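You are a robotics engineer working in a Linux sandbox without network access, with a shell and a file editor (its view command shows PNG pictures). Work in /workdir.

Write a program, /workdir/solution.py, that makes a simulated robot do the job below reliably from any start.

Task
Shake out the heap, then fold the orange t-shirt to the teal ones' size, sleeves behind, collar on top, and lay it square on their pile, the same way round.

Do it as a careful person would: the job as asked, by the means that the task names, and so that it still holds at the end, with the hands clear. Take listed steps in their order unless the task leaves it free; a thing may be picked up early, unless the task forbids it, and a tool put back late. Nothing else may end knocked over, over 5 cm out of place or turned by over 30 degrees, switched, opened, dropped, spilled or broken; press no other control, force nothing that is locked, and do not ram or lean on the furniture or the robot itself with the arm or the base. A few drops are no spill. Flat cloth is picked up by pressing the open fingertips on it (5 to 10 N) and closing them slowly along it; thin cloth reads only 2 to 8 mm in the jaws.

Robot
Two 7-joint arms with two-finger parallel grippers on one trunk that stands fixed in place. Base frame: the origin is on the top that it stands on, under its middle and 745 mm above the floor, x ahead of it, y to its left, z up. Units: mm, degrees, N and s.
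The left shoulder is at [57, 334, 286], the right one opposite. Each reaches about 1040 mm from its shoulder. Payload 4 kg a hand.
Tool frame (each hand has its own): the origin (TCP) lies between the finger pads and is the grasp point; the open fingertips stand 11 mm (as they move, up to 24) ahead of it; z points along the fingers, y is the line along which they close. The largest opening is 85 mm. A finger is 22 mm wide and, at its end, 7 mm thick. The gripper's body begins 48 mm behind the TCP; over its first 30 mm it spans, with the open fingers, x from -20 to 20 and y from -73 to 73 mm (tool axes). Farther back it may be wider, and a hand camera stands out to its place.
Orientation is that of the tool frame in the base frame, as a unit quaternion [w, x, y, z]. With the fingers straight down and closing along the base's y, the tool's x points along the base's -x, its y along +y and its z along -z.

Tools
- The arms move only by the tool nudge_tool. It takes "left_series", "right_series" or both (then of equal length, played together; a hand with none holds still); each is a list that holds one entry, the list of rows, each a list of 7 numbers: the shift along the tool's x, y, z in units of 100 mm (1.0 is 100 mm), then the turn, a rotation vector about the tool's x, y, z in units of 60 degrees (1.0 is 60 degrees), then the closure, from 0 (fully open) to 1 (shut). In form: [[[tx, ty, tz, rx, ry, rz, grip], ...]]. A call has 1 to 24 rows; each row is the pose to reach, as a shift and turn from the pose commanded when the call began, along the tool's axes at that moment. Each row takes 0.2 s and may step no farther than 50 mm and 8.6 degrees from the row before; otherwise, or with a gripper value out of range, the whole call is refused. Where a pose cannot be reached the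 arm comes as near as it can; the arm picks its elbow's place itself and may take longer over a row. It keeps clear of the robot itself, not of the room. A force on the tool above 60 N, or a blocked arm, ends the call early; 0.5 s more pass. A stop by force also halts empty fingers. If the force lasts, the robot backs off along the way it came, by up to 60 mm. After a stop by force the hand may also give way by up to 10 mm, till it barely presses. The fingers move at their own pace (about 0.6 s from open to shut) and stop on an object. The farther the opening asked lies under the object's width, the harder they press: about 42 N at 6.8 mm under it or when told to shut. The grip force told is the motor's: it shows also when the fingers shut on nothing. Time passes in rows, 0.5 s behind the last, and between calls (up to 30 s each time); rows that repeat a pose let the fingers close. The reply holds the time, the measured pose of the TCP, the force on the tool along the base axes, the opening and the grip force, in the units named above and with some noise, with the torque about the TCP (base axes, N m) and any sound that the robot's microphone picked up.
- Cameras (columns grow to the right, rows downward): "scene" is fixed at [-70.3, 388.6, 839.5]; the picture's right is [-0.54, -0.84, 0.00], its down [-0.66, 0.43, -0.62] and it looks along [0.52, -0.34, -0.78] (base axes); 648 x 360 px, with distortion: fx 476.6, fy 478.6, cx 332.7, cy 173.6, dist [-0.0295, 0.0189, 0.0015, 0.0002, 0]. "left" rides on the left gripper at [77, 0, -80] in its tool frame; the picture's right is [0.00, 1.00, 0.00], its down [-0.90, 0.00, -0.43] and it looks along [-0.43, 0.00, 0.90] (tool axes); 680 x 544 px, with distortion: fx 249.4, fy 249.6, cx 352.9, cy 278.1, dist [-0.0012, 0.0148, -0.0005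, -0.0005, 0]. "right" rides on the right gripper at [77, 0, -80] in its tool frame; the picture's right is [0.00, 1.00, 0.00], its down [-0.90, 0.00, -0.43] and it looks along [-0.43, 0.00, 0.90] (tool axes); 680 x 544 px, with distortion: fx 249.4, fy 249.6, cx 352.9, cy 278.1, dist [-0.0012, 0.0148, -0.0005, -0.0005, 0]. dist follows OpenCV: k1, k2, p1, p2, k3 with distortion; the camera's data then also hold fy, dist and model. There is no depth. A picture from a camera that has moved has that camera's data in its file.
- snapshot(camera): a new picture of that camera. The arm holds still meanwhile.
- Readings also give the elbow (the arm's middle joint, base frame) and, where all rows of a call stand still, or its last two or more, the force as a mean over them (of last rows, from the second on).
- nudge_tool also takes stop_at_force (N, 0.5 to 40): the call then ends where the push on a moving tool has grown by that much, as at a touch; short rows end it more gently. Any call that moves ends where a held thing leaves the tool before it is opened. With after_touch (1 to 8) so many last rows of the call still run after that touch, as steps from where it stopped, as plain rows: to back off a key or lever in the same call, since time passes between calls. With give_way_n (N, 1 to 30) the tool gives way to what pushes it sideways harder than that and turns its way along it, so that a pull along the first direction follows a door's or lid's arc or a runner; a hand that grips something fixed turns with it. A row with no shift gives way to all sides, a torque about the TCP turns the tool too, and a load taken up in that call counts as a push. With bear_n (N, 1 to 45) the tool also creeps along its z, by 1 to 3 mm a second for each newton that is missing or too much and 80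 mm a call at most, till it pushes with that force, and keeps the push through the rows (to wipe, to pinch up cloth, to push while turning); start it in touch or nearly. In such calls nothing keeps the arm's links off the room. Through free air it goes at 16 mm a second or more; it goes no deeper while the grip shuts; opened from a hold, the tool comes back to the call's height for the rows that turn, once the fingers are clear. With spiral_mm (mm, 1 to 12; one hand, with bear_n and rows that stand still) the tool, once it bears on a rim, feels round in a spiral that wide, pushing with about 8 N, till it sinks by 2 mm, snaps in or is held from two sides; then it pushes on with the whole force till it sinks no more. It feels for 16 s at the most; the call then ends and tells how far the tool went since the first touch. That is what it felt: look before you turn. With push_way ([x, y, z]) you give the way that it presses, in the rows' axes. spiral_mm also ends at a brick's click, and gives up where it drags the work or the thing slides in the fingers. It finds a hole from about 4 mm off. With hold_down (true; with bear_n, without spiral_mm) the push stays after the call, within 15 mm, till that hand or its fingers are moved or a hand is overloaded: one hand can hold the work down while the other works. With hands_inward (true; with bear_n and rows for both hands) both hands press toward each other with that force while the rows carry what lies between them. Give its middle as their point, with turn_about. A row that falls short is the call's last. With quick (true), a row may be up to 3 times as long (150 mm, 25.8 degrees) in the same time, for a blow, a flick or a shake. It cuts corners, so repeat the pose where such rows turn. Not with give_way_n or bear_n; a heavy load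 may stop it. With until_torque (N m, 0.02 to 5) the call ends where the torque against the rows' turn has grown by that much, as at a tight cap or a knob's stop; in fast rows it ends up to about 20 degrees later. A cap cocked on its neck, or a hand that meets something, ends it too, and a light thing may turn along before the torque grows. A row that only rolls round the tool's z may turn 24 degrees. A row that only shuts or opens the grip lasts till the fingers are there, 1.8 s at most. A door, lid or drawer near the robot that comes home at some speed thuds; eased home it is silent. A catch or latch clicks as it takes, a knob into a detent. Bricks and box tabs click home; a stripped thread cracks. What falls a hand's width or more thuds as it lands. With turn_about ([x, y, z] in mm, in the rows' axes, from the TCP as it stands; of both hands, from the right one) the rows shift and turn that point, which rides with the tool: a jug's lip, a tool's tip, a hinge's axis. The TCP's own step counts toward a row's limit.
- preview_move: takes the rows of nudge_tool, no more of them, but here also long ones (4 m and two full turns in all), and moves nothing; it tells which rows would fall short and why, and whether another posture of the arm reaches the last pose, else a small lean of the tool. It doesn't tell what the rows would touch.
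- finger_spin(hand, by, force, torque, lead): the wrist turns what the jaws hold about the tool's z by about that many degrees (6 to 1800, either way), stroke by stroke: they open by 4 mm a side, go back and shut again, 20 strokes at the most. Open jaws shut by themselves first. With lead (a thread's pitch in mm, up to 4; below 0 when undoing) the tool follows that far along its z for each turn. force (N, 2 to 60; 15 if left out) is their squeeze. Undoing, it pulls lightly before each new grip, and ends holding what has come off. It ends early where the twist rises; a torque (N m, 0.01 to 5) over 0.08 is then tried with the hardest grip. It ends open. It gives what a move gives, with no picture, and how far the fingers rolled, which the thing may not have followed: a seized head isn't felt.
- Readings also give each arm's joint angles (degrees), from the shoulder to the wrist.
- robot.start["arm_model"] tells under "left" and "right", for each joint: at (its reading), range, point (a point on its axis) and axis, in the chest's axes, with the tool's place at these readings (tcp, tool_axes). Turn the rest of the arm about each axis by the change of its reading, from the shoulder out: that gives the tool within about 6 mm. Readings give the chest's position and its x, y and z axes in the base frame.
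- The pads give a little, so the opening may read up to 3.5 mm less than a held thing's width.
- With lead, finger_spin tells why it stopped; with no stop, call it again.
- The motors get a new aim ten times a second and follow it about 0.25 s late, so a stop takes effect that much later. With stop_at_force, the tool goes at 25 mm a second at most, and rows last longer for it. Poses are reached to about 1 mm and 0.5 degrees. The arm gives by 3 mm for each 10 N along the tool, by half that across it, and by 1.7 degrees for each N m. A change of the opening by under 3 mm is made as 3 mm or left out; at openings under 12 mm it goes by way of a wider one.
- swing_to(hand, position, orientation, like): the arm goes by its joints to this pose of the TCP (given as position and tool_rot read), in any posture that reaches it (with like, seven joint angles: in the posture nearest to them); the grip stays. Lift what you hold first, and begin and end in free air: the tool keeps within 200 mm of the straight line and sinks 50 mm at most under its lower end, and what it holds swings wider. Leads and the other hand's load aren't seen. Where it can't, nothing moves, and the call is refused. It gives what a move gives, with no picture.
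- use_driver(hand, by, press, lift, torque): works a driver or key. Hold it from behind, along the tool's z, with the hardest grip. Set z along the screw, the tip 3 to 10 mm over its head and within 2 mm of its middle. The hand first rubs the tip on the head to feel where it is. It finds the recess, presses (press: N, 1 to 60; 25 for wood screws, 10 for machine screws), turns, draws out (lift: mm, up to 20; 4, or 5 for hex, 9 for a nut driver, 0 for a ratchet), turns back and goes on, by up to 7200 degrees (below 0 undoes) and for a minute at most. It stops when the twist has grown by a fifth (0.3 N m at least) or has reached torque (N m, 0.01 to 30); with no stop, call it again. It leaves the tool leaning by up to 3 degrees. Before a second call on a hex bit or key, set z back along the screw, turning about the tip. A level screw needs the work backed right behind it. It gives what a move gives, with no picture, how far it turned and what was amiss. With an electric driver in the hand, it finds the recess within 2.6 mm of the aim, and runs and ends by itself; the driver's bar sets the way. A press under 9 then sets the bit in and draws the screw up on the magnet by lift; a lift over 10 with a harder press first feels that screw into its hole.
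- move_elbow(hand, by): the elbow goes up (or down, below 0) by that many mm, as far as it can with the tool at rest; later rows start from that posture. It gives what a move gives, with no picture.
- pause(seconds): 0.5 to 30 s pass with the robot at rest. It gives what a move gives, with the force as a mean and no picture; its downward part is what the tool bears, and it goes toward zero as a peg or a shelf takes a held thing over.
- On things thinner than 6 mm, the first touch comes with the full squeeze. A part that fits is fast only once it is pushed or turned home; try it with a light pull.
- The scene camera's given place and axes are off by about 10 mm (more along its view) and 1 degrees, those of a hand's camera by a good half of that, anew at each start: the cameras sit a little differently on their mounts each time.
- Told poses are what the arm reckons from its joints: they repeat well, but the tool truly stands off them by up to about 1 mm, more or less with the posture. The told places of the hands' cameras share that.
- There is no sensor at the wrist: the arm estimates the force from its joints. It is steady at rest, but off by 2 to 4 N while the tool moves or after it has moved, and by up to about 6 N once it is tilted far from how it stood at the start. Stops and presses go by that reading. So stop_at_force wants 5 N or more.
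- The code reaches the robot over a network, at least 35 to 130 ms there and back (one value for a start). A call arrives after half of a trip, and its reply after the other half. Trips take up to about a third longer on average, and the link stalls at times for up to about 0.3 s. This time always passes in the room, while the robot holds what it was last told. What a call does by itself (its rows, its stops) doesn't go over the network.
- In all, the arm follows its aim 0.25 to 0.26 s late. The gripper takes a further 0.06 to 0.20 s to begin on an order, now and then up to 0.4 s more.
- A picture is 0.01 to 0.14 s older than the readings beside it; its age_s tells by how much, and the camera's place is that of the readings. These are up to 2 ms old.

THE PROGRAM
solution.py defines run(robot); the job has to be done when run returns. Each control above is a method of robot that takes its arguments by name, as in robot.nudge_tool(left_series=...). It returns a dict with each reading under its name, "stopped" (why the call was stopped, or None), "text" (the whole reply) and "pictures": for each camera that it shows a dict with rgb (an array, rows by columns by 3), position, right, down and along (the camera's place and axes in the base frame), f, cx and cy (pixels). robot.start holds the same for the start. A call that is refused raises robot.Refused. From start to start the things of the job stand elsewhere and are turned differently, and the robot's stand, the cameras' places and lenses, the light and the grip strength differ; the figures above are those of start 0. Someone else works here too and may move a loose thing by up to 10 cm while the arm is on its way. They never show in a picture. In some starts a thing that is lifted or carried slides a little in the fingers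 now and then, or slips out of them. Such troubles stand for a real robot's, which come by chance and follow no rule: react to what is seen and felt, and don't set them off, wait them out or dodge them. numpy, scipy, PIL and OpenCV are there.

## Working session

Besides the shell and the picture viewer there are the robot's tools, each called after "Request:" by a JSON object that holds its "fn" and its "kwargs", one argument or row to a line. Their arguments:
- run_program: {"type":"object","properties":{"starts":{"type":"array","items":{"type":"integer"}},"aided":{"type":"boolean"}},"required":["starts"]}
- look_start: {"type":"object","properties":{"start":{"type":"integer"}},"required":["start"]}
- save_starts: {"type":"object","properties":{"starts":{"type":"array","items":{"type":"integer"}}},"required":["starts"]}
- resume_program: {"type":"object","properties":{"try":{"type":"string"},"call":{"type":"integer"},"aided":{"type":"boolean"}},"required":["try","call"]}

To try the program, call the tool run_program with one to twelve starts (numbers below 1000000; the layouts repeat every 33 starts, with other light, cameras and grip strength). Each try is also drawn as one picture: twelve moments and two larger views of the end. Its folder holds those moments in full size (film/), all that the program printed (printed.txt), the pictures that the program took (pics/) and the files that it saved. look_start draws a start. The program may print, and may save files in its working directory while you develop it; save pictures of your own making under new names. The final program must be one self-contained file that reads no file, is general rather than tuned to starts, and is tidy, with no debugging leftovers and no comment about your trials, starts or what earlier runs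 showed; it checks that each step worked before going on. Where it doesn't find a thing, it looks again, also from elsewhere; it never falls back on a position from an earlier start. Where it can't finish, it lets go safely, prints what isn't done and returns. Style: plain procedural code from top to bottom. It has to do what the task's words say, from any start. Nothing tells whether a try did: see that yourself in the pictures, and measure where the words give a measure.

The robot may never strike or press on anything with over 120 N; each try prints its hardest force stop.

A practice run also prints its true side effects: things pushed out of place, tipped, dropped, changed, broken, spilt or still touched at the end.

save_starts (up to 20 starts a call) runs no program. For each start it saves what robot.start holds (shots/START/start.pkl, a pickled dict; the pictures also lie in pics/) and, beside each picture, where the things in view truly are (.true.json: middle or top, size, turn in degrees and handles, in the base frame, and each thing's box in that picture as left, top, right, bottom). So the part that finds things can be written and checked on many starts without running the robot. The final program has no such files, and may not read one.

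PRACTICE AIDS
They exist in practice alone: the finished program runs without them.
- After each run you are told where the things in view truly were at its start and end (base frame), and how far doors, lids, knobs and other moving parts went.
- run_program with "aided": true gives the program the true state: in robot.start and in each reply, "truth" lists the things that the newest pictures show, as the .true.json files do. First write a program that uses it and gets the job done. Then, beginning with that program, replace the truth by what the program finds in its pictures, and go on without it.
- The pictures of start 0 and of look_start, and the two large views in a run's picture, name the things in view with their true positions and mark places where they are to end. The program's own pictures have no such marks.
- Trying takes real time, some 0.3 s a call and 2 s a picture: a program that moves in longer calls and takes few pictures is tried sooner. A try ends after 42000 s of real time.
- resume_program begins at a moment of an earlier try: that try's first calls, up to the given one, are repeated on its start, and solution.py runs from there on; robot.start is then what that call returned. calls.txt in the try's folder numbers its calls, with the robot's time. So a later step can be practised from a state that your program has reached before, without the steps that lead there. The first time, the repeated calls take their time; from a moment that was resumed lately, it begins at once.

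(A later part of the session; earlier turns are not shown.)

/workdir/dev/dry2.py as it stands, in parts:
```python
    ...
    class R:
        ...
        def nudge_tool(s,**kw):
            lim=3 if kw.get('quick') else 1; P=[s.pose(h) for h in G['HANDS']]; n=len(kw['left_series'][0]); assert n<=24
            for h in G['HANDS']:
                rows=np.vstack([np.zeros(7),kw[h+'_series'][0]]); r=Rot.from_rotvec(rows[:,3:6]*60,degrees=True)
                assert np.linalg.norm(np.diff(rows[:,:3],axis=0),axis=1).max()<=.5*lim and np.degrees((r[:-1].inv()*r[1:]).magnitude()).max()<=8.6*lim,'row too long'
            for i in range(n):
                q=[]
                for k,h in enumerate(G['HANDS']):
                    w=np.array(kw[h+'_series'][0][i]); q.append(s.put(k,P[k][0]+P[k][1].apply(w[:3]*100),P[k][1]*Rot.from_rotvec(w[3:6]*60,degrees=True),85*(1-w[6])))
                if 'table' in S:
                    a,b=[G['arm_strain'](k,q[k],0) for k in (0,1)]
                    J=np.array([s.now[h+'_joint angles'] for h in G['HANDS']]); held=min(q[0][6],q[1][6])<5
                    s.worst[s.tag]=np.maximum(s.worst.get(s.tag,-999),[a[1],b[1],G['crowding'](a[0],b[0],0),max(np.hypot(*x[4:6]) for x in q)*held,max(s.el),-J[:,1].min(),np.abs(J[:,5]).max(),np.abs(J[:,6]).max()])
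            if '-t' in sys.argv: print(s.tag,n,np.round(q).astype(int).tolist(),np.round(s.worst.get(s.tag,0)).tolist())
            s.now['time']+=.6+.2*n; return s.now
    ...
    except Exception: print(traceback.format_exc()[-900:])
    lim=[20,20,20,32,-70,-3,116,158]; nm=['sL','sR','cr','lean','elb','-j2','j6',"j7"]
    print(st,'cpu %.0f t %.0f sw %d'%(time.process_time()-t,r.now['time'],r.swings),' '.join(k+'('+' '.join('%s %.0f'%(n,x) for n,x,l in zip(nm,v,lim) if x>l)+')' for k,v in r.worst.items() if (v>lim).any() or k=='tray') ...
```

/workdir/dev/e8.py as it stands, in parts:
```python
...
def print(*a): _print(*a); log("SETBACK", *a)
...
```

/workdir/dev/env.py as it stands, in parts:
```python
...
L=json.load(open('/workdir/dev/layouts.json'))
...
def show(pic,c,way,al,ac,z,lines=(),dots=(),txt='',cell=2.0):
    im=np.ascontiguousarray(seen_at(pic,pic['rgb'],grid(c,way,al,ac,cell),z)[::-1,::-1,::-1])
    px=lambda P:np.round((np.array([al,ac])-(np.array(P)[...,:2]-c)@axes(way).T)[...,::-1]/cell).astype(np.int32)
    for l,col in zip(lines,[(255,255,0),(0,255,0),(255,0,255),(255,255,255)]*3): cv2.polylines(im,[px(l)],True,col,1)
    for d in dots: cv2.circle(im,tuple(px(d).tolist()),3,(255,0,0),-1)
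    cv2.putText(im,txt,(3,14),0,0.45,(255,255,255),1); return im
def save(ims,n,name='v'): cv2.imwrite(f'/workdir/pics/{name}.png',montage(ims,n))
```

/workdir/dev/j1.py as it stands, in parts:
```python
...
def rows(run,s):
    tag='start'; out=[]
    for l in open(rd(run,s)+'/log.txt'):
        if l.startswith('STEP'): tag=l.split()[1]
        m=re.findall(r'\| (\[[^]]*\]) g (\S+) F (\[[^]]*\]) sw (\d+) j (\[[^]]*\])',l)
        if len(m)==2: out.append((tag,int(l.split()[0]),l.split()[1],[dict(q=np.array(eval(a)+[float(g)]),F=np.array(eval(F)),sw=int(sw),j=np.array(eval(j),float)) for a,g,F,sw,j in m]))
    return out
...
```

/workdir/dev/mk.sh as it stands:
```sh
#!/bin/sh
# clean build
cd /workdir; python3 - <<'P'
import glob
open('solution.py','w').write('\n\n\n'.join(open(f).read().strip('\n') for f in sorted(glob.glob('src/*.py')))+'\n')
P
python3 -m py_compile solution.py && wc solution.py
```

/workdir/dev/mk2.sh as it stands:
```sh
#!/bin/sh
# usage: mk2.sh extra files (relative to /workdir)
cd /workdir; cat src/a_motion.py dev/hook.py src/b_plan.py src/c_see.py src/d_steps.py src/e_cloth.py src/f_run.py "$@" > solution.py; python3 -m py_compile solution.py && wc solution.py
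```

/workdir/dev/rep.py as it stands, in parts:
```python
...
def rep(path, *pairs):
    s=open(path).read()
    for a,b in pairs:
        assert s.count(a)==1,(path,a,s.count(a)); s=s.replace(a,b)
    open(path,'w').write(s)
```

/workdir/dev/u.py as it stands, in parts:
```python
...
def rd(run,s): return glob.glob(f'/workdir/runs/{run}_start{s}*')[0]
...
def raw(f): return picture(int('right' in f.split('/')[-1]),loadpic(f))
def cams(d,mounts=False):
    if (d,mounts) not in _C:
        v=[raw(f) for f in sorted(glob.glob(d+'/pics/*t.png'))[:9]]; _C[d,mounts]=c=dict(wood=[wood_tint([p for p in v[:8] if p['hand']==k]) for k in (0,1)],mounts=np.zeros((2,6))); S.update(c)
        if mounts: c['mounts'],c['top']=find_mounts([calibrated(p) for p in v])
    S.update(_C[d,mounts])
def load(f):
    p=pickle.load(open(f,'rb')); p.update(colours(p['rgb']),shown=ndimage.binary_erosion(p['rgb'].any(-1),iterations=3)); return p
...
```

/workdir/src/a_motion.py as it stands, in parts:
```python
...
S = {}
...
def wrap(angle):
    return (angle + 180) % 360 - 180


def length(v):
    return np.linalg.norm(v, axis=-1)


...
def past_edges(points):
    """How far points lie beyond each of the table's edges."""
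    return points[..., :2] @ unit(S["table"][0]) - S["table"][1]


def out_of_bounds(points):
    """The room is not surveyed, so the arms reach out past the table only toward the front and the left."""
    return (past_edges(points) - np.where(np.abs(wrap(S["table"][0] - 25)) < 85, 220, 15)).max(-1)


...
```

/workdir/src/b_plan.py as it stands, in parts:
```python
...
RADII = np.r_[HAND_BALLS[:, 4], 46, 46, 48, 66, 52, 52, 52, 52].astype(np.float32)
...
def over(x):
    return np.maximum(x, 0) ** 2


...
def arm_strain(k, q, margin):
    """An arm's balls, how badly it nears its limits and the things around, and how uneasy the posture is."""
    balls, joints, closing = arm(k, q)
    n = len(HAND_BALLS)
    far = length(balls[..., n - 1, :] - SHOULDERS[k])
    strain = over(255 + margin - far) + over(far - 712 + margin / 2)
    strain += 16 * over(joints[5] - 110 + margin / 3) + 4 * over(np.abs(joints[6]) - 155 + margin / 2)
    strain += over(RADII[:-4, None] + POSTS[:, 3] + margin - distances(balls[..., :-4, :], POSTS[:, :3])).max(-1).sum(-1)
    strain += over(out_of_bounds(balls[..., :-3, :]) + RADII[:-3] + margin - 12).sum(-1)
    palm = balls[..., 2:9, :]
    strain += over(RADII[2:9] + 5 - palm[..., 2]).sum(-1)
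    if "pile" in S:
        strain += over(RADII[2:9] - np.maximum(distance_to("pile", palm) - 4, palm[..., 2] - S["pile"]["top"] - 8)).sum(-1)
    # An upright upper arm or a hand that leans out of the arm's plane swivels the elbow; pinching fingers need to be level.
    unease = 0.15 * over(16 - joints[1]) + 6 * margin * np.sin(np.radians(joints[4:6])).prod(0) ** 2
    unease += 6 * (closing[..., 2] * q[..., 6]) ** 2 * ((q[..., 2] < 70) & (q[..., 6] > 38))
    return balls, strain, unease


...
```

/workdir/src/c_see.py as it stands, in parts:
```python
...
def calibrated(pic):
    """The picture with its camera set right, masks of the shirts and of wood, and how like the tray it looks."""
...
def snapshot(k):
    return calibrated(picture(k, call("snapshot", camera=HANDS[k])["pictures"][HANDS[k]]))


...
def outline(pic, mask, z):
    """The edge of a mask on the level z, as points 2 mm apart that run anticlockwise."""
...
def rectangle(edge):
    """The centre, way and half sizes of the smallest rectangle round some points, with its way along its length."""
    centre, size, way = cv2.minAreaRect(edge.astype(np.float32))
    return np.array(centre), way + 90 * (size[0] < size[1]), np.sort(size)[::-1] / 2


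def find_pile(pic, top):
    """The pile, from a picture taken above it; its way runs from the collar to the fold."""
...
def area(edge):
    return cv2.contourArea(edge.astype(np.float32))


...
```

View /workdir/pics/v.png

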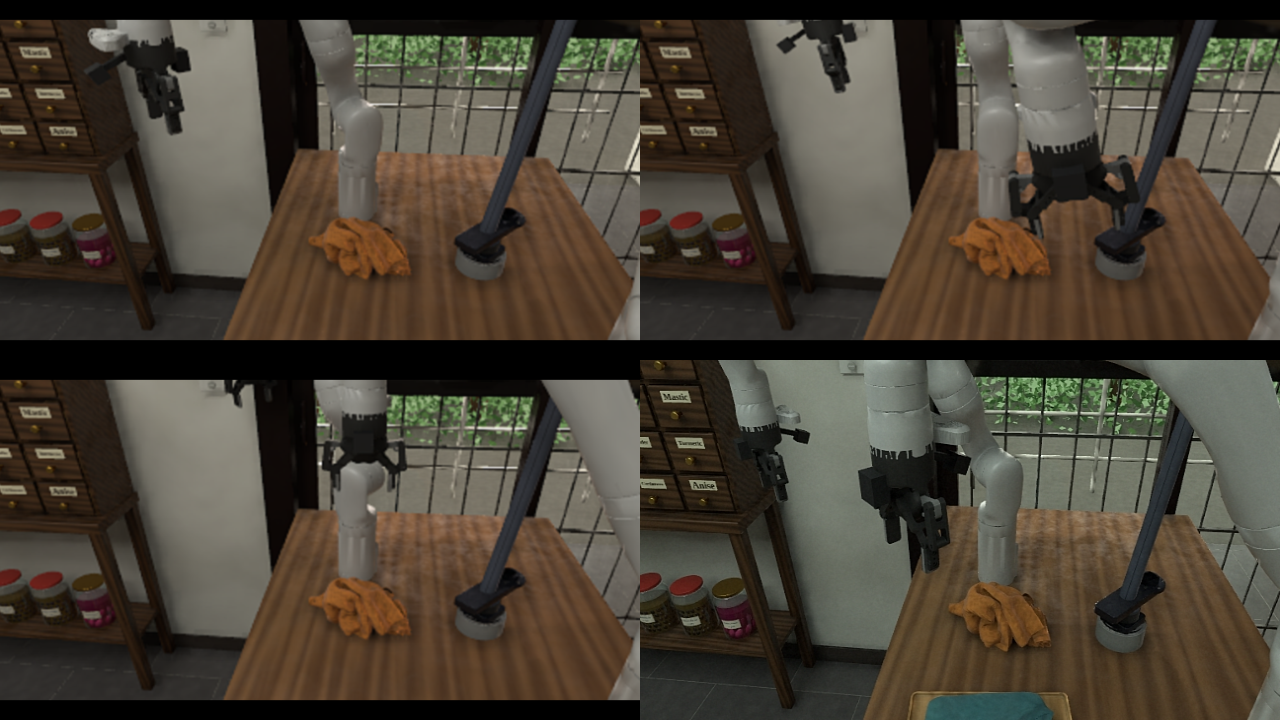

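```bash
cd /workdir && sh dev/mk2.sh dev/e8.py && python3 dev/dry2.py 23 -t | head -45; sh dev/mk.sh
```

```text
 1465  9280 68844 solution.py
start 1 [[330, 170, 380, 270, 0, 0, 85], [330, -170, 380, 90, 0, 0, 85]] [0.0, 0.0, 0.0, 0.0, -999.0, 0.0, 91.0, 121.0]
start 5 [[300, 200, 380, 180, 0, 0, 85], [300, -200, 380, 180, 0, 0, 85]] [0.0, 0.0, 0.0, 0.0, -999.0, 6.0, 92.0, 121.0]
start 5 [[380, 300, 380, 90, 0, 0, 85], [380, -230, 380, 270, 0, 0, 85]] [0.0, 0.0, 0.0, 0.0, -999.0, 6.0, 92.0, 121.0]
start 2 [[430, 283, 380, 88, 8, -1, 85], [394, -141, 363, 255, 5, 3, 85]] [0.0, 0.0, 0.0, 0.0, -999.0, 6.0, 101.0, 121.0]
start 2 [[457, 270, 380, 87, 4, -1, 85], [387, -65, 347, 240, 1, 1, 85]] [0.0, 0.0, 0.0, 0.0, -999.0, 6.0, 101.0, 121.0]
start 2 [[484, 255, 380, 85, 1, 0, 85], [385, 12, 330, 225, 0, 0, 85]] [0.0, 0.0, 0.0, 0.0, -999.0, 6.0, 101.0, 121.0]
start 4 [[393, 107, 363, 72, 3, -2, 85], [324, -249, 347, 180, 19, -1, 85]] [0.0, 0.0, 0.0, 0.0, -229.0, 6.0, 102.0, 121.0]
start 4 [[294, -34, 347, 58, 1, -1, 85], [207, -540, 363, 136, 7, -19, 85]] [0.0, 0.0, 0.0, 0.0, -229.0, 6.0, 105.0, 121.0]
start 4 [[196, -179, 330, 45, 0, 0, 85], [68, -754, 380, 91, 5, -6, 85]] [0.0, 0.0, 0.0, 0.0, -229.0, 6.0, 105.0, 121.0]
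tray 3 [[301, -138, 255, 47, 4, -4, 64], [212, -628, 413, 121, -6, -12, 85]] [0.0, 0.0, 0.0, 0.0, -311.0, -9.0, 106.0, 72.0]
tray 3 [[405, -97, 180, 48, 8, -8, 43], [360, -485, 447, 152, 0, -5, 85]] [0.0, 0.0, 0.0, 0.0, -311.0, -5.0, 106.0, 83.0]
tray 3 [[509, -55, 106, 50, 12, -11, 22], [492, -330, 480, 180, -7, -1, 85]] [0.0, 0.0, 0.0, 0.0, -311.0, -5.0, 106.0, 91.0]
tray 9 [[510, -55, 6, 50, 11, -10, 3], [489, -330, 380, 180, -1, 0, 85]] [0.0, 0.0, 0.0, 15.0, -311.0, -5.0, 106.0, 91.0]
tray 13 [[459, 176, 6, 45, 8, -6, 3], [490, -330, 380, 180, 0, 0, 85]] [271.0, 0.0, 0.0, 15.0, -311.0, -5.0, 106.0, 111.0]
tray 2 [[459, 176, 9, 45, 8, -6, 20], [490, -330, 383, 180, 0, 0, 85]] [271.0, 0.0, 0.0, 15.0, -311.0, -5.0, 106.0, 111.0]
tray 4 [[480, 155, 120, 45, 12, -9, 20], [490, -330, 380, 180, 0, 0, 85]] [271.0, 0.0, 0.0, 15.0, -311.0, -5.0, 106.0, 111.0]
tray 2 [[454, 201, 190, 45, 10, -5, 42], [490, -330, 380, 180, 0, 0, 85]] [271.0, 0.0, 0.0, 15.0, -302.0, -5.0, 106.0, 116.0]
tray 2 [[430, 246, 259, 45, 9, -3, 63], [490, -330, 380, 180, 0, 0, 85]] [271.0, 0.0, 0.0, 15.0, -237.0, -5.0, 106.0, 122.0]
tray 2 [[404, 294, 329, 45, 11, -1, 85], [490, -330, 380, 180, 0, 0, 85]] [271.0, 0.0, 0.0, 15.0, -202.0, -5.0, 106.0, 130.0]
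tray 4 [[341, 130, 329, 45, 11, -5, 85], [339, -480, 380, 150, 6, -9, 85]] [271.0, 0.0, 0.0, 15.0, -202.0, -5.0, 106.0, 130.0]
tray 4 [[263, -24, 330, 45, 4, -3, 85], [196, -634, 380, 115, -1, -13, 85]] [271.0, 0.0, 0.0, 15.0, -202.0, -5.0, 106.0, 130.0]
tray 2 [[189, -180, 330, 45, 0, -1, 85], [62, -758, 380, 91, 3, -1, 85]] [271.0, 0.0, 0.0, 15.0, -202.0, -5.0, 106.0, 130.0]
shake 5 [[171, -152, 253, 65, -1, 5, 72], [112, -625, 287, 154, 7, -17, 72]] [0.0, 0.0, 0.0, 0.0, -277.0, -14.0, 95.0, 51.0]
shake 4 [[153, -123, 177, 84, -2, 10, 58], [161, -475, 193, 217, 16, -21, 58]] [0.0, 0.0, 0.0, 0.0, -253.0, -13.0, 95.0, 86.0]
shake 5 [[134, -95, 100, 104, -4, 16, 45], [190, -302, 100, 278, 17, 4, 45]] [0.0, 0.0, 0.0, 0.0, -243.0, -12.0, 95.0, 92.0]
shake 13 [[134, -94, 2, 104, -5, 17, 3], [187, -302, 5, 258, 7, 32, 3]] [0.0, 3.0, 0.0, 33.0, -243.0, -12.0, 95.0, 92.0]
shake 13 [[444, 124, 370, 79, 0, 0, 3], [396, -124, 370, 233, 9, 9, 3]] [0.0, 3.0, 0.0, 33.0, -209.0, -8.0, 106.0, 92.0]
shake 10 [[461, 213, 350, 79, 1, -1, 3], [379, -213, 350, 233, 11, 7, 3]] [0.0, 3.0, 0.0, 33.0, -209.0, -8.0, 106.0, 92.0]
shake 14 [[461, 209, 320, 79, 1, 0, 3], [379, -209, 320, 259, 7, 5, 3]] [0.0, 3.0, 0.0, 33.0, -209.0, -8.0, 106.0, 92.0]
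shake 5 [[583, 24, 340, 63, -3, 0, 3], [385, -363, 340, 243, 12, 1, 3]] [0.0, 3.0, 0.0, 33.0, -209.0, -8.0, 106.0, 92.0]
shake 12 [[225, 170, 62, 63, 2, -2, 3], [57, -159, 62, 243, -15, 11, 3]] [0.0, 3.0, 0.0, 33.0, -209.0, -7.0, 106.0, 92.0]
shake 2 [[225, 170, 65, 63, 2, -2, 30], [57, -159, 65, 243, -15, 11, 30]] [0.0, 3.0, 0.0, 33.0, -209.0, -7.0, 106.0, 92.0]
shake 4 [[233, 179, 184, 63, 12, -12, 30], [48, -166, 184, 243, -24, 12, 30]] [0.0, 3.0, 0.0, 33.0, -204.0, -7.0, 106.0, 92.0]
shake 4 [[258, 109, 253, 63, 13, -12, 48], [207, -150, 249, 214, -8, 14, 48]] [0.0, 3.0, 0.0, 33.0, -204.0, 3.0, 106.0, 92.0]
shake 3 [[258, 61, 321, 64, 9, -10, 67], [368, -186, 315, 192, 5, 8, 67]] [0.0, 3.0, 0.0, 33.0, -204.0, 3.0, 106.0, 92.0]
shake 2 [[268, -33, 390, 63, 2, -4, 85], [465, -182, 380, 169, 5, 1, 85]] [0.0, 3.0, 0.0, 33.0, -204.0, 3.0, 106.0, 92.0]
flat 2 [[308, 19, 293, 63, 2, -4, 72], [435, -239, 286, 193, 6, 1, 72]] [0.0, 0.0, 0.0, 0.0, -235.0, -15.0, 92.0, 64.0]
flat 2 [[384, 31, 196, 63, 1, -2, 58], [372, -254, 193, 219, 8, 2, 58]] [0.0, 0.0, 0.0, 0.0, -235.0, -14.0, 92.0, 73.0]
flat 2 [[435, 7, 99, 63, -1, -2, 45], [314, -234, 99, 243, 3, 1, 45]] [0.0, 0.0, 0.0, 0.0, -235.0, -14.0, 92.0, 75.0]
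flat 11 [[436, 8, 0, 62, -3, -6, 3], [313, -235, -1, 243, -1, -1, 3]] [0.0, 0.0, 0.0, 6.0, -235.0, -14.0, 92.0, 75.0]
flat 14 [[629, -54, 445, 67, -28, 7, 3], [525, -310, 445, 248, -3, 1, 3]] [0.0, 0.0, 0.0, 28.0, -235.0, -7.0, 105.0, 76.0]
flat 24 [[465, 13, 364, 67, -11, 4, 3], [361, -244, 364, 248, 10, 4, 3]] [0.0, 0.0, 0.0, 28.0, -204.0, -4.0, 105.0, 77.0]
flat 22 [[201, 116, 6, 67, 1, -3, 3], [100, -135, 6, 248, 8, 9, 3]] [0.0, 0.0, 0.0, 29.0, -204.0, -4.0, 106.0, 77.0]
flat 2 [[201, 116, 9, 67, 1, -3, 30], [100, -135, 9, 248, 8, 9, 30]] [0.0, 0.0, 0.0, 29.0, -204.0, -4.0, 106.0, 77.0]
flat 4 [[167, 134, 113, 67, 4, -10, 30], [62, -123, 113, 248, 4, 12, 30]] [0.0, 0.0, 0.0, 29.0, -204.0, -4.0, 106.0, 77.0]
 1403  8912 65031 solution.pyTraceback (most recent call last):
  File "/workdir/dev/dry2.py", line 83, in <module>
    print(st,'cpu %.0f t %.0f sw %d'%(time.process_time()-t,r.now['time'],r.swings),' '.join(k+'('+' '.join('%s %.0f'%(n,x) for n,x,l in zip(nm,v,lim) if x>l)+')' for k,v in r.worst.items() if (v>lim).any() or k=='tray'),flush=True)
    ~~~~~^^^^^^^^^^^^^^^^^^^^^^^^^^^^^^^^^^^^^^^^^^^^^^^^^^^^^^^^^^^^^^^^^^^^^^^^^^^^^^^^^^^^^^^^^^^^^^^^^^^^^^^^^^^^^^^^^^^^^^^^^^^^^^^^^^^^^^^^^^^^^^^^^^^^^^^^^^^^^^^^^^^^^^^^^^^^^^^^^^^^^^^^^^^^^^^^^^^^^^^^^^^^^^^^^^^^^^^^^^^^^^^
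BrokenPipeError: [Errno 32] Broken pipe
```

```bash
cd /workdir && cat > solution.py <<'E'
def run(robot):
    print(robot.start["text"][:1200])
    robot.snapshot(camera="right"); robot.snapshot(camera="scene")
E
```

```text
(no output)
```

Request:
{"fn": "resume_program", "kwargs": {
  "try": "030_start386",
  "call": 39
}}

```text
start 386: the program ran to its end; ended at 74 s after 2 calls; force stops 1, the hardest at 92 N; side effects: linen tray was pushed out of place; picture: runs/031_start386/film.png
truly, at the start (base frame, mm): orange t-shirt middle [166.0, -194.0, 31.0], its own corners (two of the hem, then the upper outer ends) [[200.0, -195.0, 8.0], [178.0, -179.0, 1.0], [143.0, -93.0, 1.0], [155.0, -297.0, 2.0]], the middle of its top edge [119.0, -194.0, 2.0], 22% lying open; folded teal t-shirt middle [396.0, 33.0, 36.0], turned 51.0 degrees; folded teal t-shirt middle [398.0, 38.0, 15.0], turned 49.0 degrees; linen tray middle [400.0, 37.0, 6.0], turned 50.0 degrees
truly, at the end (base frame, mm): orange t-shirt middle [166.0, -194.0, 31.0], its own corners (two of the hem, then the upper outer ends) [[200.0, -195.0, 8.0], [178.0, -179.0, 1.0], [143.0, -93.0, 1.0], [155.0, -297.0, 2.0]], the middle of its top edge [119.0, -194.0, 2.0], 22% lying open
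time: 73.1
left_position: [190.3, -173.1, 355.5]
left_tool_rot: [0.004, -0.388, 0.922, 0.012]
left_wrist_force: [-0.8, -0.3, -0.4]
left_wrist_torque: [-0.06, -0.25, 0.05]
left_finger_gap: 85.0
left_gripper_force: 0.0
left_joint angles: [68.5, 31.4, -14.3, 56.1, 7.6, 94.8, 54.0]
left_elbow: [145.0, 128.8, 646.0]
right_position: [64.5, -754.6, 402.7]
right_tool_rot: [0.01, -0.696, 0.717, 0.033]
right_wrist_force: [0.7, 2.5, -0.5]
right_wrist_torque: [-0.44, 0.14, 0.2]
right_finger_gap: 85.0
right_gripper_force: 0.1
right_joint angles: [-77.4, 18.0, 16.7, 67.8, -3.2, 98.2, 1.5]
right_elbow: [83.1, -460.0, 684.9]
left joints allow a turn about the tool's z of: [140.0, -250.0]
right joints allow a turn about the tool's z of: [210.0, -180.0]
chest position: [-0.1, -0.1, 285.8]
chest axes: [[1.0, -0.0001, 0.0], [0.0001, 1.0, 0.0], [0.0, 0.0, 1.0]]
stops so far: 1, the hardest at 92 N
stopped in row 2 (right hand): the force on the tool passed its limit at 92 N (the readings are from after the stop); the commanded pose is now the measured one
```

```bash
cd /workdir && sh dev/mk.sh && ls runs/031_start386/pics && python3 - <<'E'
import cv2,numpy as np,glob
fs=sorted(glob.glob('runs/031_start386/pics/*.png'))
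r=[f for f in fs if 'right' in f][-1]; s=[f for f in fs if 'scene' in f][-1]
a=cv2.imread(r); b=cv2.imread(s); b=cv2.resize(b,(979,544))
cv2.imwrite('pics/v.png',cv2.convertScaleAbs(np.hstack([a,b]),alpha=1.5))
E
```

```text
 1403  8912 65031 solution.py
051_right.json
051_right.png
052_scene.json
052_scene.png
```

View /workdir/pics/v.png

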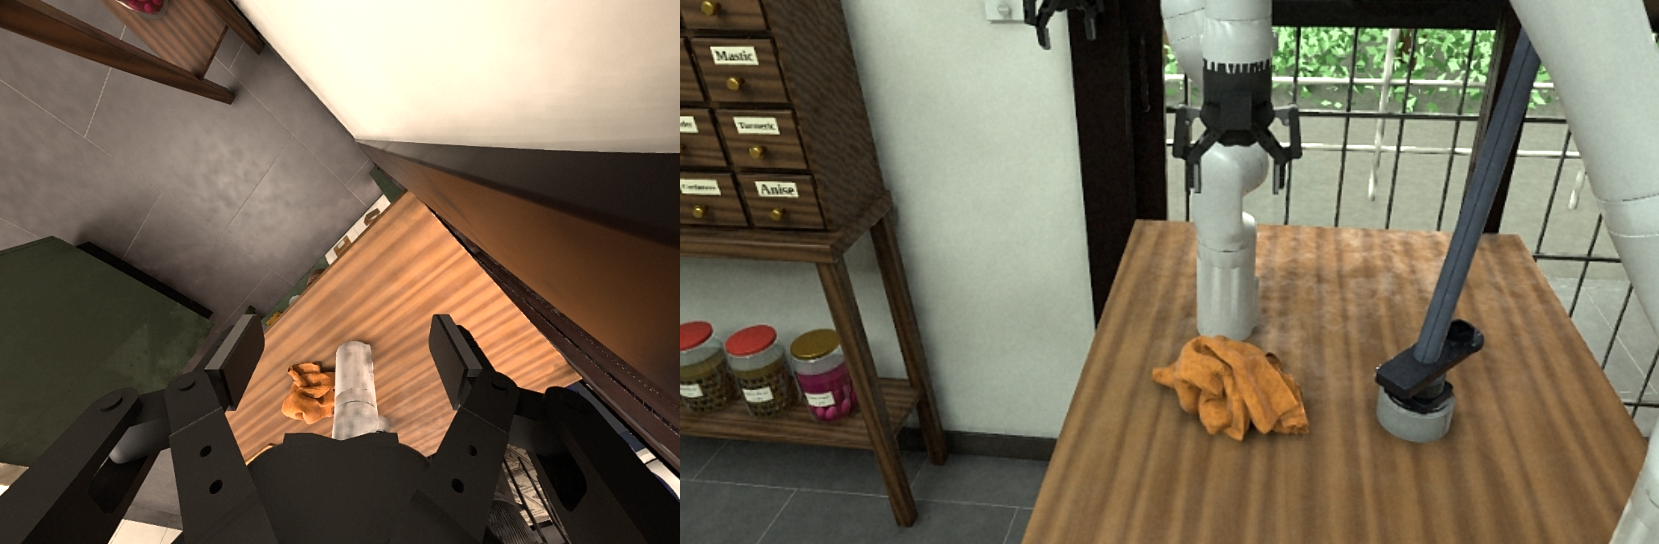

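```bash
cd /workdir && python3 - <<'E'
import re
s=open('dev/dry2.py').read()
s=s.replace("np.abs(J[:,5]).max(),np.abs(J[:,6]).max()])","np.abs(J[:,5]).max(),np.abs(J[:,6]).max(),max((G['past_edges'](x[0][:15])[:,2:].max(-1)+G['RADII'][:15]).max() for x in (a,b)) if 'pile' in S else -999])")
s=s.replace("lim=[20,20,20,32,-70,-3,116,158]; nm=['sL','sR','cr','lean','elb','-j2','j6',\"j7\"]","lim=[20,20,20,36,-70,3,116,158,-70]; nm=['sL','sR','cr','lean','elb','-j2','j6',\"j7\",'WALL']")
open('dev/dry2.py','w').write(s)
E
sh dev/mk2.sh dev/e8.py && time python3 dev/dry2.py 23 2 7 13 10 30 31 0 2>&1 | grep -v "collar is not"; sh dev/mk.sh
```

```text
 1465  9280 68844 solution.py
23 cpu 20 t 172 sw 12 start(-j2 6 WALL 12) tray(sL 271 WALL 12) shake(-j2 3 WALL -9)
2 cpu 20 t 180 sw 14 start(-j2 6) tray(sR 251)
7 cpu 18 t 166 sw 12 start(-j2 6) tray(sR 254)
13 cpu 14 t 135 sw 12 start(-j2 6) tray()
10 cpu 18 t 166 sw 12 start(-j2 6) tray() half(j7 159)
30 cpu 14 t 133 sw 7 start(-j2 6) tray()
31 cpu 19 t 163 sw 9 start(-j2 6) tray()
0 cpu 15 t 166 sw 7 start(-j2 6) tray(sR 248)
 1403  8912 65031 solution.py
real	2m16.152s
user	2m16.673s
sys	0m1.869s
```

```bash
cd /workdir && python3 - <<'E'
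exec(open('/workdir/dev/rep.py').read())
rep('src/a_motion.py',('''def out_of_bounds(points):
    """The room is not surveyed, so the arms reach out past the table only toward the front and the left."""
    return (past_edges(points) - np.where(np.abs(wrap(S["table"][0] - 25)) < 85, 220, 15)).max(-1)''',
'''def out_of_bounds(points, slack=15):
    """The room is not surveyed, so the arms reach out past the table only toward the front and the left."""
    return (past_edges(points) - np.where(np.abs(wrap(S["table"][0] - 25)) < 85, 220, slack)).max(-1)'''))
rep('src/b_plan.py',('''    strain += over(out_of_bounds(balls[..., :-3, :]) + RADII[:-3] + margin - 12).sum(-1)
''','''    slack = np.where(np.arange(len(RADII)) < n, -60, 15)[:, None]
    strain += over(out_of_bounds(balls, slack) + RADII + margin - 12)[..., :-3].sum(-1)
'''))
E
sh dev/mk2.sh dev/e8.py && python3 dev/dry2.py 23 -t 2>&1 | cut -c1-170 | awk 'NR<26 || /cpu/'; sh dev/mk.sh
```

```text
 1466  9289 68922 solution.py
start 1 [[330, 170, 380, 270, 0, 0, 85], [330, -170, 380, 90, 0, 0, 85]] [0.0, 0.0, 0.0, 0.0, -999.0, 0.0, 91.0, 121.0, -999.0]
start 5 [[300, 200, 380, 180, 0, 0, 85], [300, -200, 380, 180, 0, 0, 85]] [0.0, 0.0, 0.0, 0.0, -999.0, 6.0, 92.0, 121.0, -999.0]
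start 5 [[380, 300, 380, 90, 0, 0, 85], [380, -230, 380, 270, 0, 0, 85]] [0.0, 0.0, 0.0, 0.0, -999.0, 6.0, 92.0, 121.0, -999.0]
start 2 [[430, 283, 380, 88, 8, -1, 85], [394, -141, 363, 255, 5, 3, 85]] [0.0, 0.0, 0.0, 0.0, -999.0, 6.0, 101.0, 121.0, -999.0]
start 2 [[457, 270, 380, 87, 4, -1, 85], [387, -65, 347, 240, 1, 1, 85]] [0.0, 0.0, 0.0, 0.0, -999.0, 6.0, 101.0, 121.0, -999.0]
start 2 [[484, 255, 380, 85, 1, 0, 85], [385, 12, 330, 225, 0, 0, 85]] [0.0, 0.0, 0.0, 0.0, -999.0, 6.0, 101.0, 121.0, -999.0]
start 2 [[393, 131, 363, 72, 5, -3, 85], [427, -149, 347, 206, 2, 1, 85]] [0.0, 0.0, 0.0, 0.0, -230.0, 6.0, 101.0, 121.0, -424.0]
start 2 [[292, -32, 347, 58, 1, -2, 85], [463, -268, 363, 187, 2, 1, 85]] [0.0, 0.0, 0.0, 0.0, -230.0, 6.0, 101.0, 121.0, -424.0]
start 2 [[196, -179, 330, 45, 0, 0, 85], [481, -403, 380, 170, -8, 0, 85]] [0.0, 0.0, 0.0, 0.0, -230.0, 6.0, 101.0, 121.0, -424.0]
tray 2 [[301, -138, 255, 47, 4, -5, 64], [491, -378, 413, 173, -3, -1, 85]] [0.0, 0.0, 0.0, 0.0, -331.0, -13.0, 97.0, 72.0, -513.0]
tray 2 [[402, -87, 180, 48, 8, -8, 43], [494, -364, 447, 176, -3, 0, 85]] [0.0, 0.0, 0.0, 0.0, -328.0, -13.0, 103.0, 83.0, -513.0]
tray 2 [[509, -55, 106, 50, 12, -11, 22], [492, -330, 480, 180, -6, 0, 85]] [0.0, 0.0, 0.0, 0.0, -328.0, -13.0, 106.0, 91.0, -513.0]
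tray 9 [[510, -55, 6, 50, 11, -10, 3], [489, -330, 380, 180, -1, 0, 85]] [0.0, 0.0, 0.0, 15.0, -328.0, -13.0, 106.0, 91.0, -513.0]
tray 13 [[459, 176, 6, 45, 8, -6, 3], [490, -330, 380, 180, 0, 0, 85]] [271.0, 0.0, 0.0, 15.0, -328.0, -13.0, 106.0, 111.0, -472.0]
tray 2 [[459, 176, 9, 45, 8, -6, 20], [490, -330, 383, 180, 0, 0, 85]] [271.0, 0.0, 0.0, 15.0, -328.0, -13.0, 106.0, 111.0, -469.0]
tray 4 [[480, 155, 120, 45, 12, -9, 20], [490, -330, 380, 180, 0, 0, 85]] [271.0, 0.0, 0.0, 15.0, -328.0, -13.0, 106.0, 111.0, -469.0]
tray 2 [[454, 201, 190, 45, 10, -5, 42], [490, -330, 380, 180, 0, 0, 85]] [271.0, 0.0, 0.0, 15.0, -302.0, -13.0, 106.0, 116.0, -444.0]
tray 2 [[430, 246, 259, 45, 9, -3, 63], [490, -330, 380, 180, 0, 0, 85]] [271.0, 0.0, 0.0, 15.0, -237.0, -13.0, 106.0, 122.0, -387.0]
tray 2 [[404, 294, 329, 45, 11, -1, 85], [490, -330, 380, 180, 0, 0, 85]] [271.0, 0.0, 0.0, 15.0, -202.0, -13.0, 106.0, 130.0, -329.0]
tray 2 [[341, 130, 329, 45, 11, -5, 85], [489, -355, 380, 177, 0, 0, 85]] [271.0, 0.0, 0.0, 15.0, -202.0, -13.0, 106.0, 130.0, -329.0]
tray 2 [[263, -24, 330, 45, 4, -3, 85], [485, -382, 380, 174, -1, 0, 85]] [271.0, 0.0, 0.0, 15.0, -202.0, -13.0, 106.0, 130.0, -329.0]
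tray 2 [[189, -180, 330, 45, 0, -1, 85], [474, -403, 380, 171, -5, -1, 85]] [271.0, 0.0, 0.0, 15.0, -202.0, -10.0, 106.0, 130.0, -329.0]
shake 4 [[171, -151, 253, 65, -1, 4, 72], [400, -373, 287, 208, 10, -5, 72]] [0.0, 0.0, 0.0, 0.0, -278.0, -12.0, 89.0, 49.0, -459.0]
shake 4 [[143, -105, 177, 85, -2, 9, 58], [314, -357, 193, 243, 16, -6, 58]] [0.0, 0.0, 0.0, 0.0, -241.0, -12.0, 89.0, 74.0, -383.0]
shake 4 [[135, -94, 100, 105, -4, 13, 45], [190, -301, 100, 277, 16, 10, 45]] [0.0, 0.0, 0.0, 0.0, -233.0, -12.0, 89.0, 85.0, -347.0]
23 cpu 19 t 169 sw 7 start(-j2 6) tray(sL 271) shake(lean 36)
 1404  8921 65109 solution.py
```

```bash
cd /workdir && python3 dev/c1.py 030 356 357 360 364 365 366 370 376 387 391 394
```

```text
356 views 2 size 245x200 [169, 200, 196, 185, 173] beyond [-3, 17, 9, 5] ang -0.4 collar -26 False
357 views 1 size 235x178 [161, 175, 173, 174, 172] beyond [-2, 9, -9, 3] ang 1.8 collar -14 True
360 views 1 size 234x182 [153, 172, 171, 174, 177] beyond [1, 3, -3, 0] ang 1.5 collar -2 True
364 views 1 size 218x203 [195, 200, 192, 186, 177] beyond [-11, -2, 9, 6] ang -1.0 collar -0 False
365 views 2 size 239x207 [171, 197, 202, 200, 196] beyond [1, 5, 11, 5] ang -5.8 collar 26 True
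366 views 2 size 218x186 [180, 182, 180, 175, 165] beyond [-11, 1, -7, 6] ang 1.5 collar -6 True
370 views 4 size 239x205 [176, 196, 198, 194, 187] beyond [-1, 2, 4, 12] ang 5.1 collar -10 True
376 views 1 size 236x198 [184, 198, 189, 188, 179] beyond [-1, 6, 4, 5] ang -0.2 collar 4 True
387 views 3 size 234x209 [193, 206, 197, 193, 186] beyond [-2, -3, 8, 13] ang -2.7 collar 2 True
391 views 1 size 233x204 [187, 204, 184, 174, 170] beyond [-9, 8, 10, 6] ang -1.7 collar 2 True
394 views 1 size 228x203 [186, 201, 194, 189, 182] beyond [-7, 2, 10, 5] ang 0.0 collar -6 True
```

View /workdir/pics/v.png

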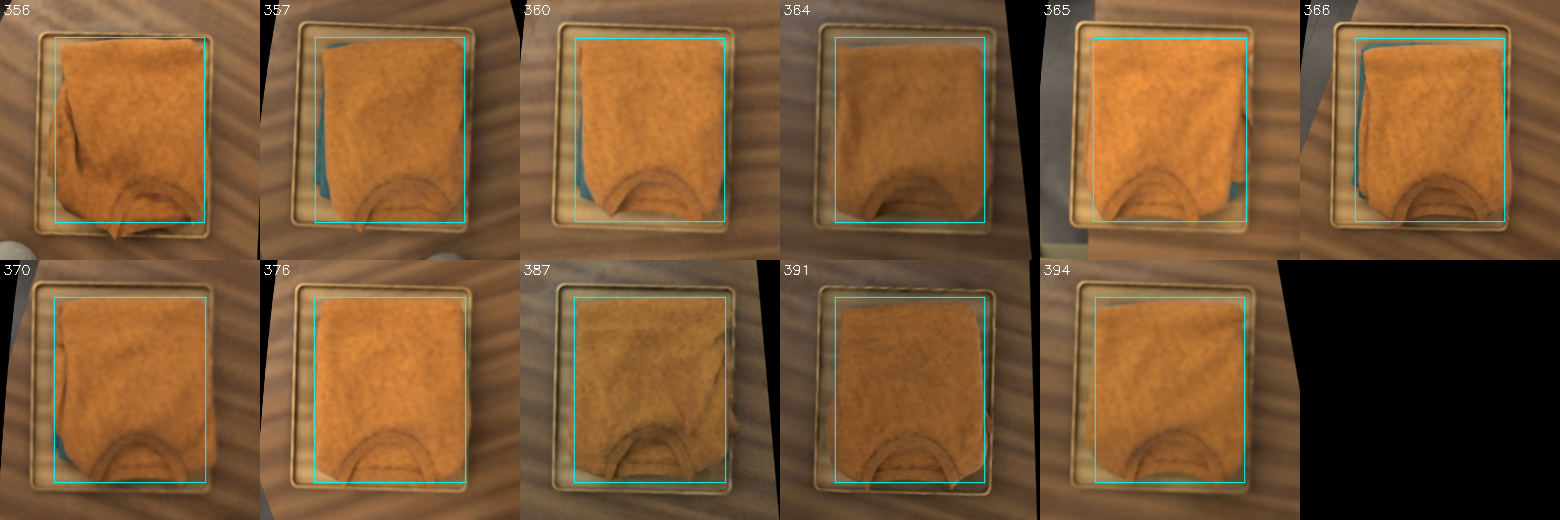

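```bash
cd /workdir && cat > dev/c6.py <<'E'
# usage: RUN px starts ; all top views of the orange shirt in CLEAN runs -> pics/v.png (one row per start)
exec(open('/workdir/dev/u.py').read())
run=sys.argv[1]; px=int(sys.argv[2]); rows=[]
for s in sys.argv[3:]:
    d=rd(run,s); cams(d,True); fs=sorted(glob.glob(d+'/pics/*t.png')); top=S['top']; S['shirt']={}
    way=L[str(int(s)%33)]['a']*0.6; ims=[]; last_=None
    for f in fs[9:]:
        if json.load(open(f[:-3]+'json'))['position'][2]<330: continue
        v=calibrated(raw(f))
        if v['orange'].sum()<9000: continue
        e=outline(v,v['orange'],8); c,w,h=rectangle(e)
        if abs(length(c-v['place'][:2]))>170 or last_ is not None and abs(area(e)/last_[0]-1)<.04 and length(c-last_[1])<15: continue
        last_=area(e),c
        w=way+(w-way+45)%90-45; hh=max(h.max()+15,150)
        ims.append(cv2.resize(show(v,c,w,hh,hh,8,txt=s+' '+f[-14:-9].strip('/_l'),cell=2*hh/px),(px,px)))
    rows.append(ims[-8:])
n=max(map(len,rows)); save([i for r in rows for i in r+[np.zeros((px,px,3),np.uint8)]*(n-len(r))],n)
E
python3 dev/c6.py 030 240 356 365 370 357
```

```text
(no output)
```

View /workdir/pics/v.png

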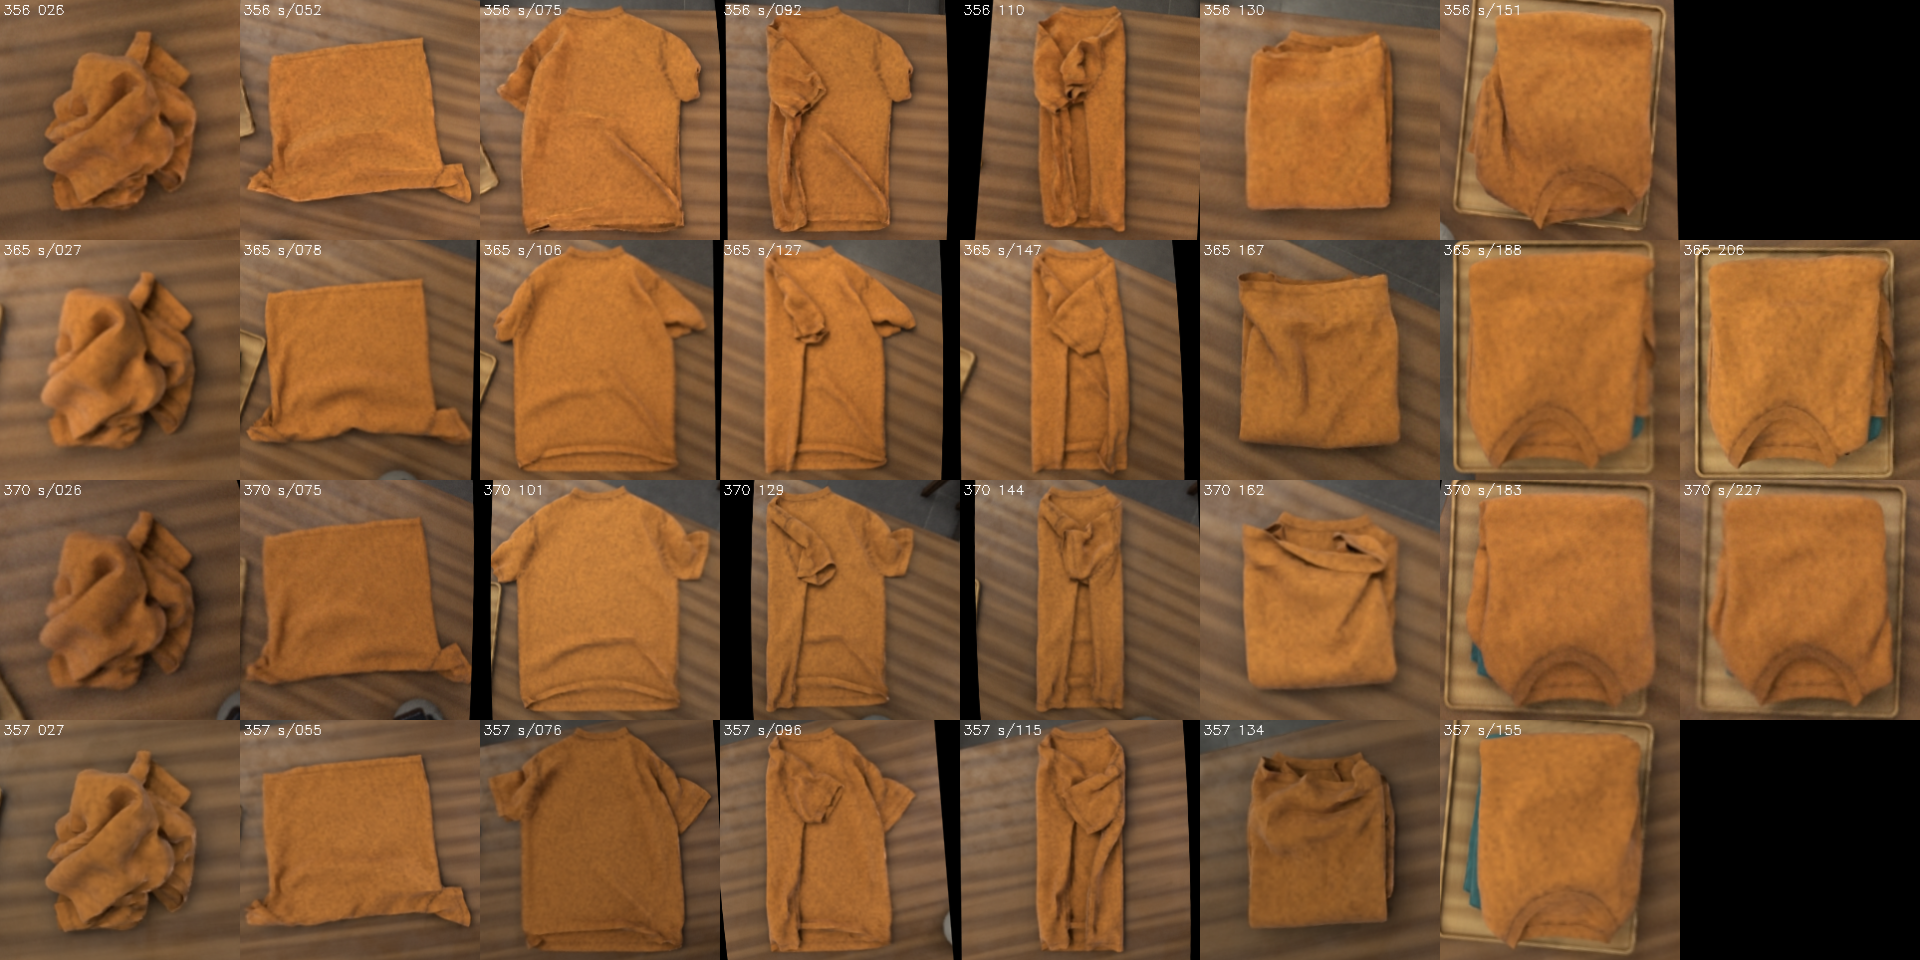

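```bash
cd /workdir && cat > dev/g2.py <<'E'
# gathers stage views (flat,left,right,half,pile,last) of dev and clean runs into dev/stages/RUN_start.pkl
import os
exec(open('/workdir/dev/u.py').read())
os.makedirs('/workdir/dev/stages',exist_ok=True)
def slim(p): return {k:p[k] for k in ('rgb','lens','place','axes')}
def gather(d):
    out={}; ks=sorted(glob.glob(d+'/keep*.pkl'))
    if ks:
        for f in ks:
            p=pickle.load(open(f,'rb')); t=p['tag']
            if t=='pile' and 'pile' in out or t=='pat': t='last'
            if t=='shake' and 'half' in out: break
            out[t]=dict(slim(p),shirt=p['shirt'],pile=p['pile'])
        return out
    s=d.split('start')[1]; cams(d,True); fs=sorted(glob.glob(d+'/pics/*t.png')); top=S['top']; S['shirt']={}
    P=pile=find_pile(calibrated(raw(fs[8])),top); way=L[str(int(s)%33)]['a']*0.6; pl=lambda:{k:v for k,v in pile.items() if k!='pic'}
    for f in fs[9:]:
        if json.load(open(f[:-3]+'json'))['position'][2]<330: continue
        v=calibrated(raw(f))
        if v['teal'].sum()>12000 and 'pile' not in out:
            try:
                q=find_pile(v,top)
                if np.abs(q['half']-P['half']).max()<5 and length(q['centre']-v['place'][:2])<150: pile=dict(P,centre=q['centre'],way=P['way']+wrap(2*(q['way']-P['way']))/2); continue
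            except Setback: pass
        if v['orange'].sum()<9000: continue
        e=outline(v,v['orange'],8); c,w,h=rectangle(e); cov=area(e)/area(P['edge'])
        if length(c-v['place'][:2])>190: continue
        if length(outline(v,v['orange'],top+18).mean(0)-pile['centre'])<30: t,z=('last' if 'pile' in out else 'pile'),top+18
        elif 'pile' in out: continue
        elif cov>3.2 and 'left' not in out and h[1]>175 and h[0]>195: t,z='flat',5
        elif 'flat' not in out: t,z=('shake' if cov>1.7 else 'heap'),5
        elif h[0]>180: t,z=('left' if h[1]>125 else 'right'),7
        else: t,z='half',15
        w=way+(w-way+45)%90-45 if z<30 else pile['way']
        if t=='last' and v['place'][2]>=424: continue
        out[t]=dict(slim(v),shirt=dict(edge=outline(v,v['orange'],z),way=w,z=z,centre=c),pile=pl())
    return out
for run in sys.argv[1:]:
    for d in sorted(glob.glob(f'/workdir/runs/{run}_start*')):
        o=gather(d); pickle.dump(o,open('/workdir/dev/stages/'+d.split('/')[-1]+'.pkl','wb')); print(d[-12:],list(o))
E
python3 dev/g2.py 024 029 030 2>&1 | tail -40
```

```text
024_start297 ['heap', 'shake', 'flat', 'left', 'right', 'half']
024_start302 ['heap', 'shake', 'flat', 'left', 'right', 'half', 'pile']
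024_start305 ['heap', 'shake', 'flat', 'left', 'right', 'half', 'pile']
024_start307 ['heap', 'shake', 'flat', 'left', 'right', 'half', 'pile', 'last']
024_start309 ['heap', 'shake', 'flat', 'left', 'right', 'half', 'pile', 'last']
024_start312 ['heap', 'shake', 'flat', 'left', 'right', 'half', 'pile']
024_start314 ['heap', 'shake', 'flat', 'left', 'right', 'half', 'pile']
024_start315 ['heap', 'shake', 'flat', 'left', 'right', 'half', 'pile']
024_start317 ['heap', 'shake', 'flat', 'left', 'right', 'half', 'pile']
024_start319 ['heap', 'shake', 'flat', 'left', 'right', 'half', 'pile']
024_start322 ['heap', 'shake', 'flat', 'left', 'right', 'half', 'pile']
024_start328 ['heap', 'free', 'shake', 'flat', 'left', 'right', 'half', 'pile']
029_start330 ['heap', 'shake', 'flat', 'left', 'right', 'half', 'pile', 'last']
029_start331 ['heap', 'shake', 'flat', 'left', 'right', 'half', 'pile', 'last']
029_start334 ['heap', 'shake', 'flat', 'left', 'right', 'half', 'pile']
029_start336 ['heap', 'shake', 'flat', 'left', 'right', 'half', 'pile']
029_start339 ['heap', 'shake', 'flat', 'left', 'right', 'half', 'pile']
029_start341 ['heap', 'shake', 'flat', 'left', 'right', 'half', 'pile']
029_start343 ['heap', 'shake', 'flat', 'left', 'right', 'half', 'pile']
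029_start344 ['heap', 'shake', 'flat', 'left', 'right', 'half', 'pile']
029_start346 ['heap', 'shake', 'flat', 'left', 'right', 'half', 'pile']
029_start349 ['heap', 'shake', 'flat', 'left', 'right', 'half', 'pile', 'last']
029_start351 ['heap', 'shake', 'flat', 'left', 'right', 'half', 'pile']
029_start352 ['heap', 'shake', 'flat', 'left', 'right', 'half', 'pile']
030_start356 ['heap', 'shake', 'flat', 'left', 'right', 'half', 'pile', 'last']
030_start357 ['heap', 'shake', 'flat', 'left', 'right', 'half', 'pile']
030_start360 ['heap', 'shake', 'flat', 'left', 'right', 'half', 'pile']
030_start364 ['heap', 'shake', 'flat', 'left', 'right', 'half', 'pile']
030_start365 ['heap', 'shake', 'flat', 'left', 'right', 'half', 'pile', 'last']
030_start366 ['heap', 'shake', 'flat', 'left', 'right', 'half', 'pile', 'last']
030_start370 ['heap', 'shake', 'flat', 'left', 'right', 'half', 'pile', 'last']
030_start376 ['heap', 'shake', 'flat', 'left', 'right', 'half', 'pile']
030_start386 ['heap']
030_start387 ['heap', 'shake', 'flat', 'left', 'right', 'half', 'pile', 'last']
030_start391 ['heap', 'shake', 'flat', 'left', 'right', 'half', 'pile']
030_start394 ['heap', 'shake', 'flat', 'left', 'right', 'half', 'pile']
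```

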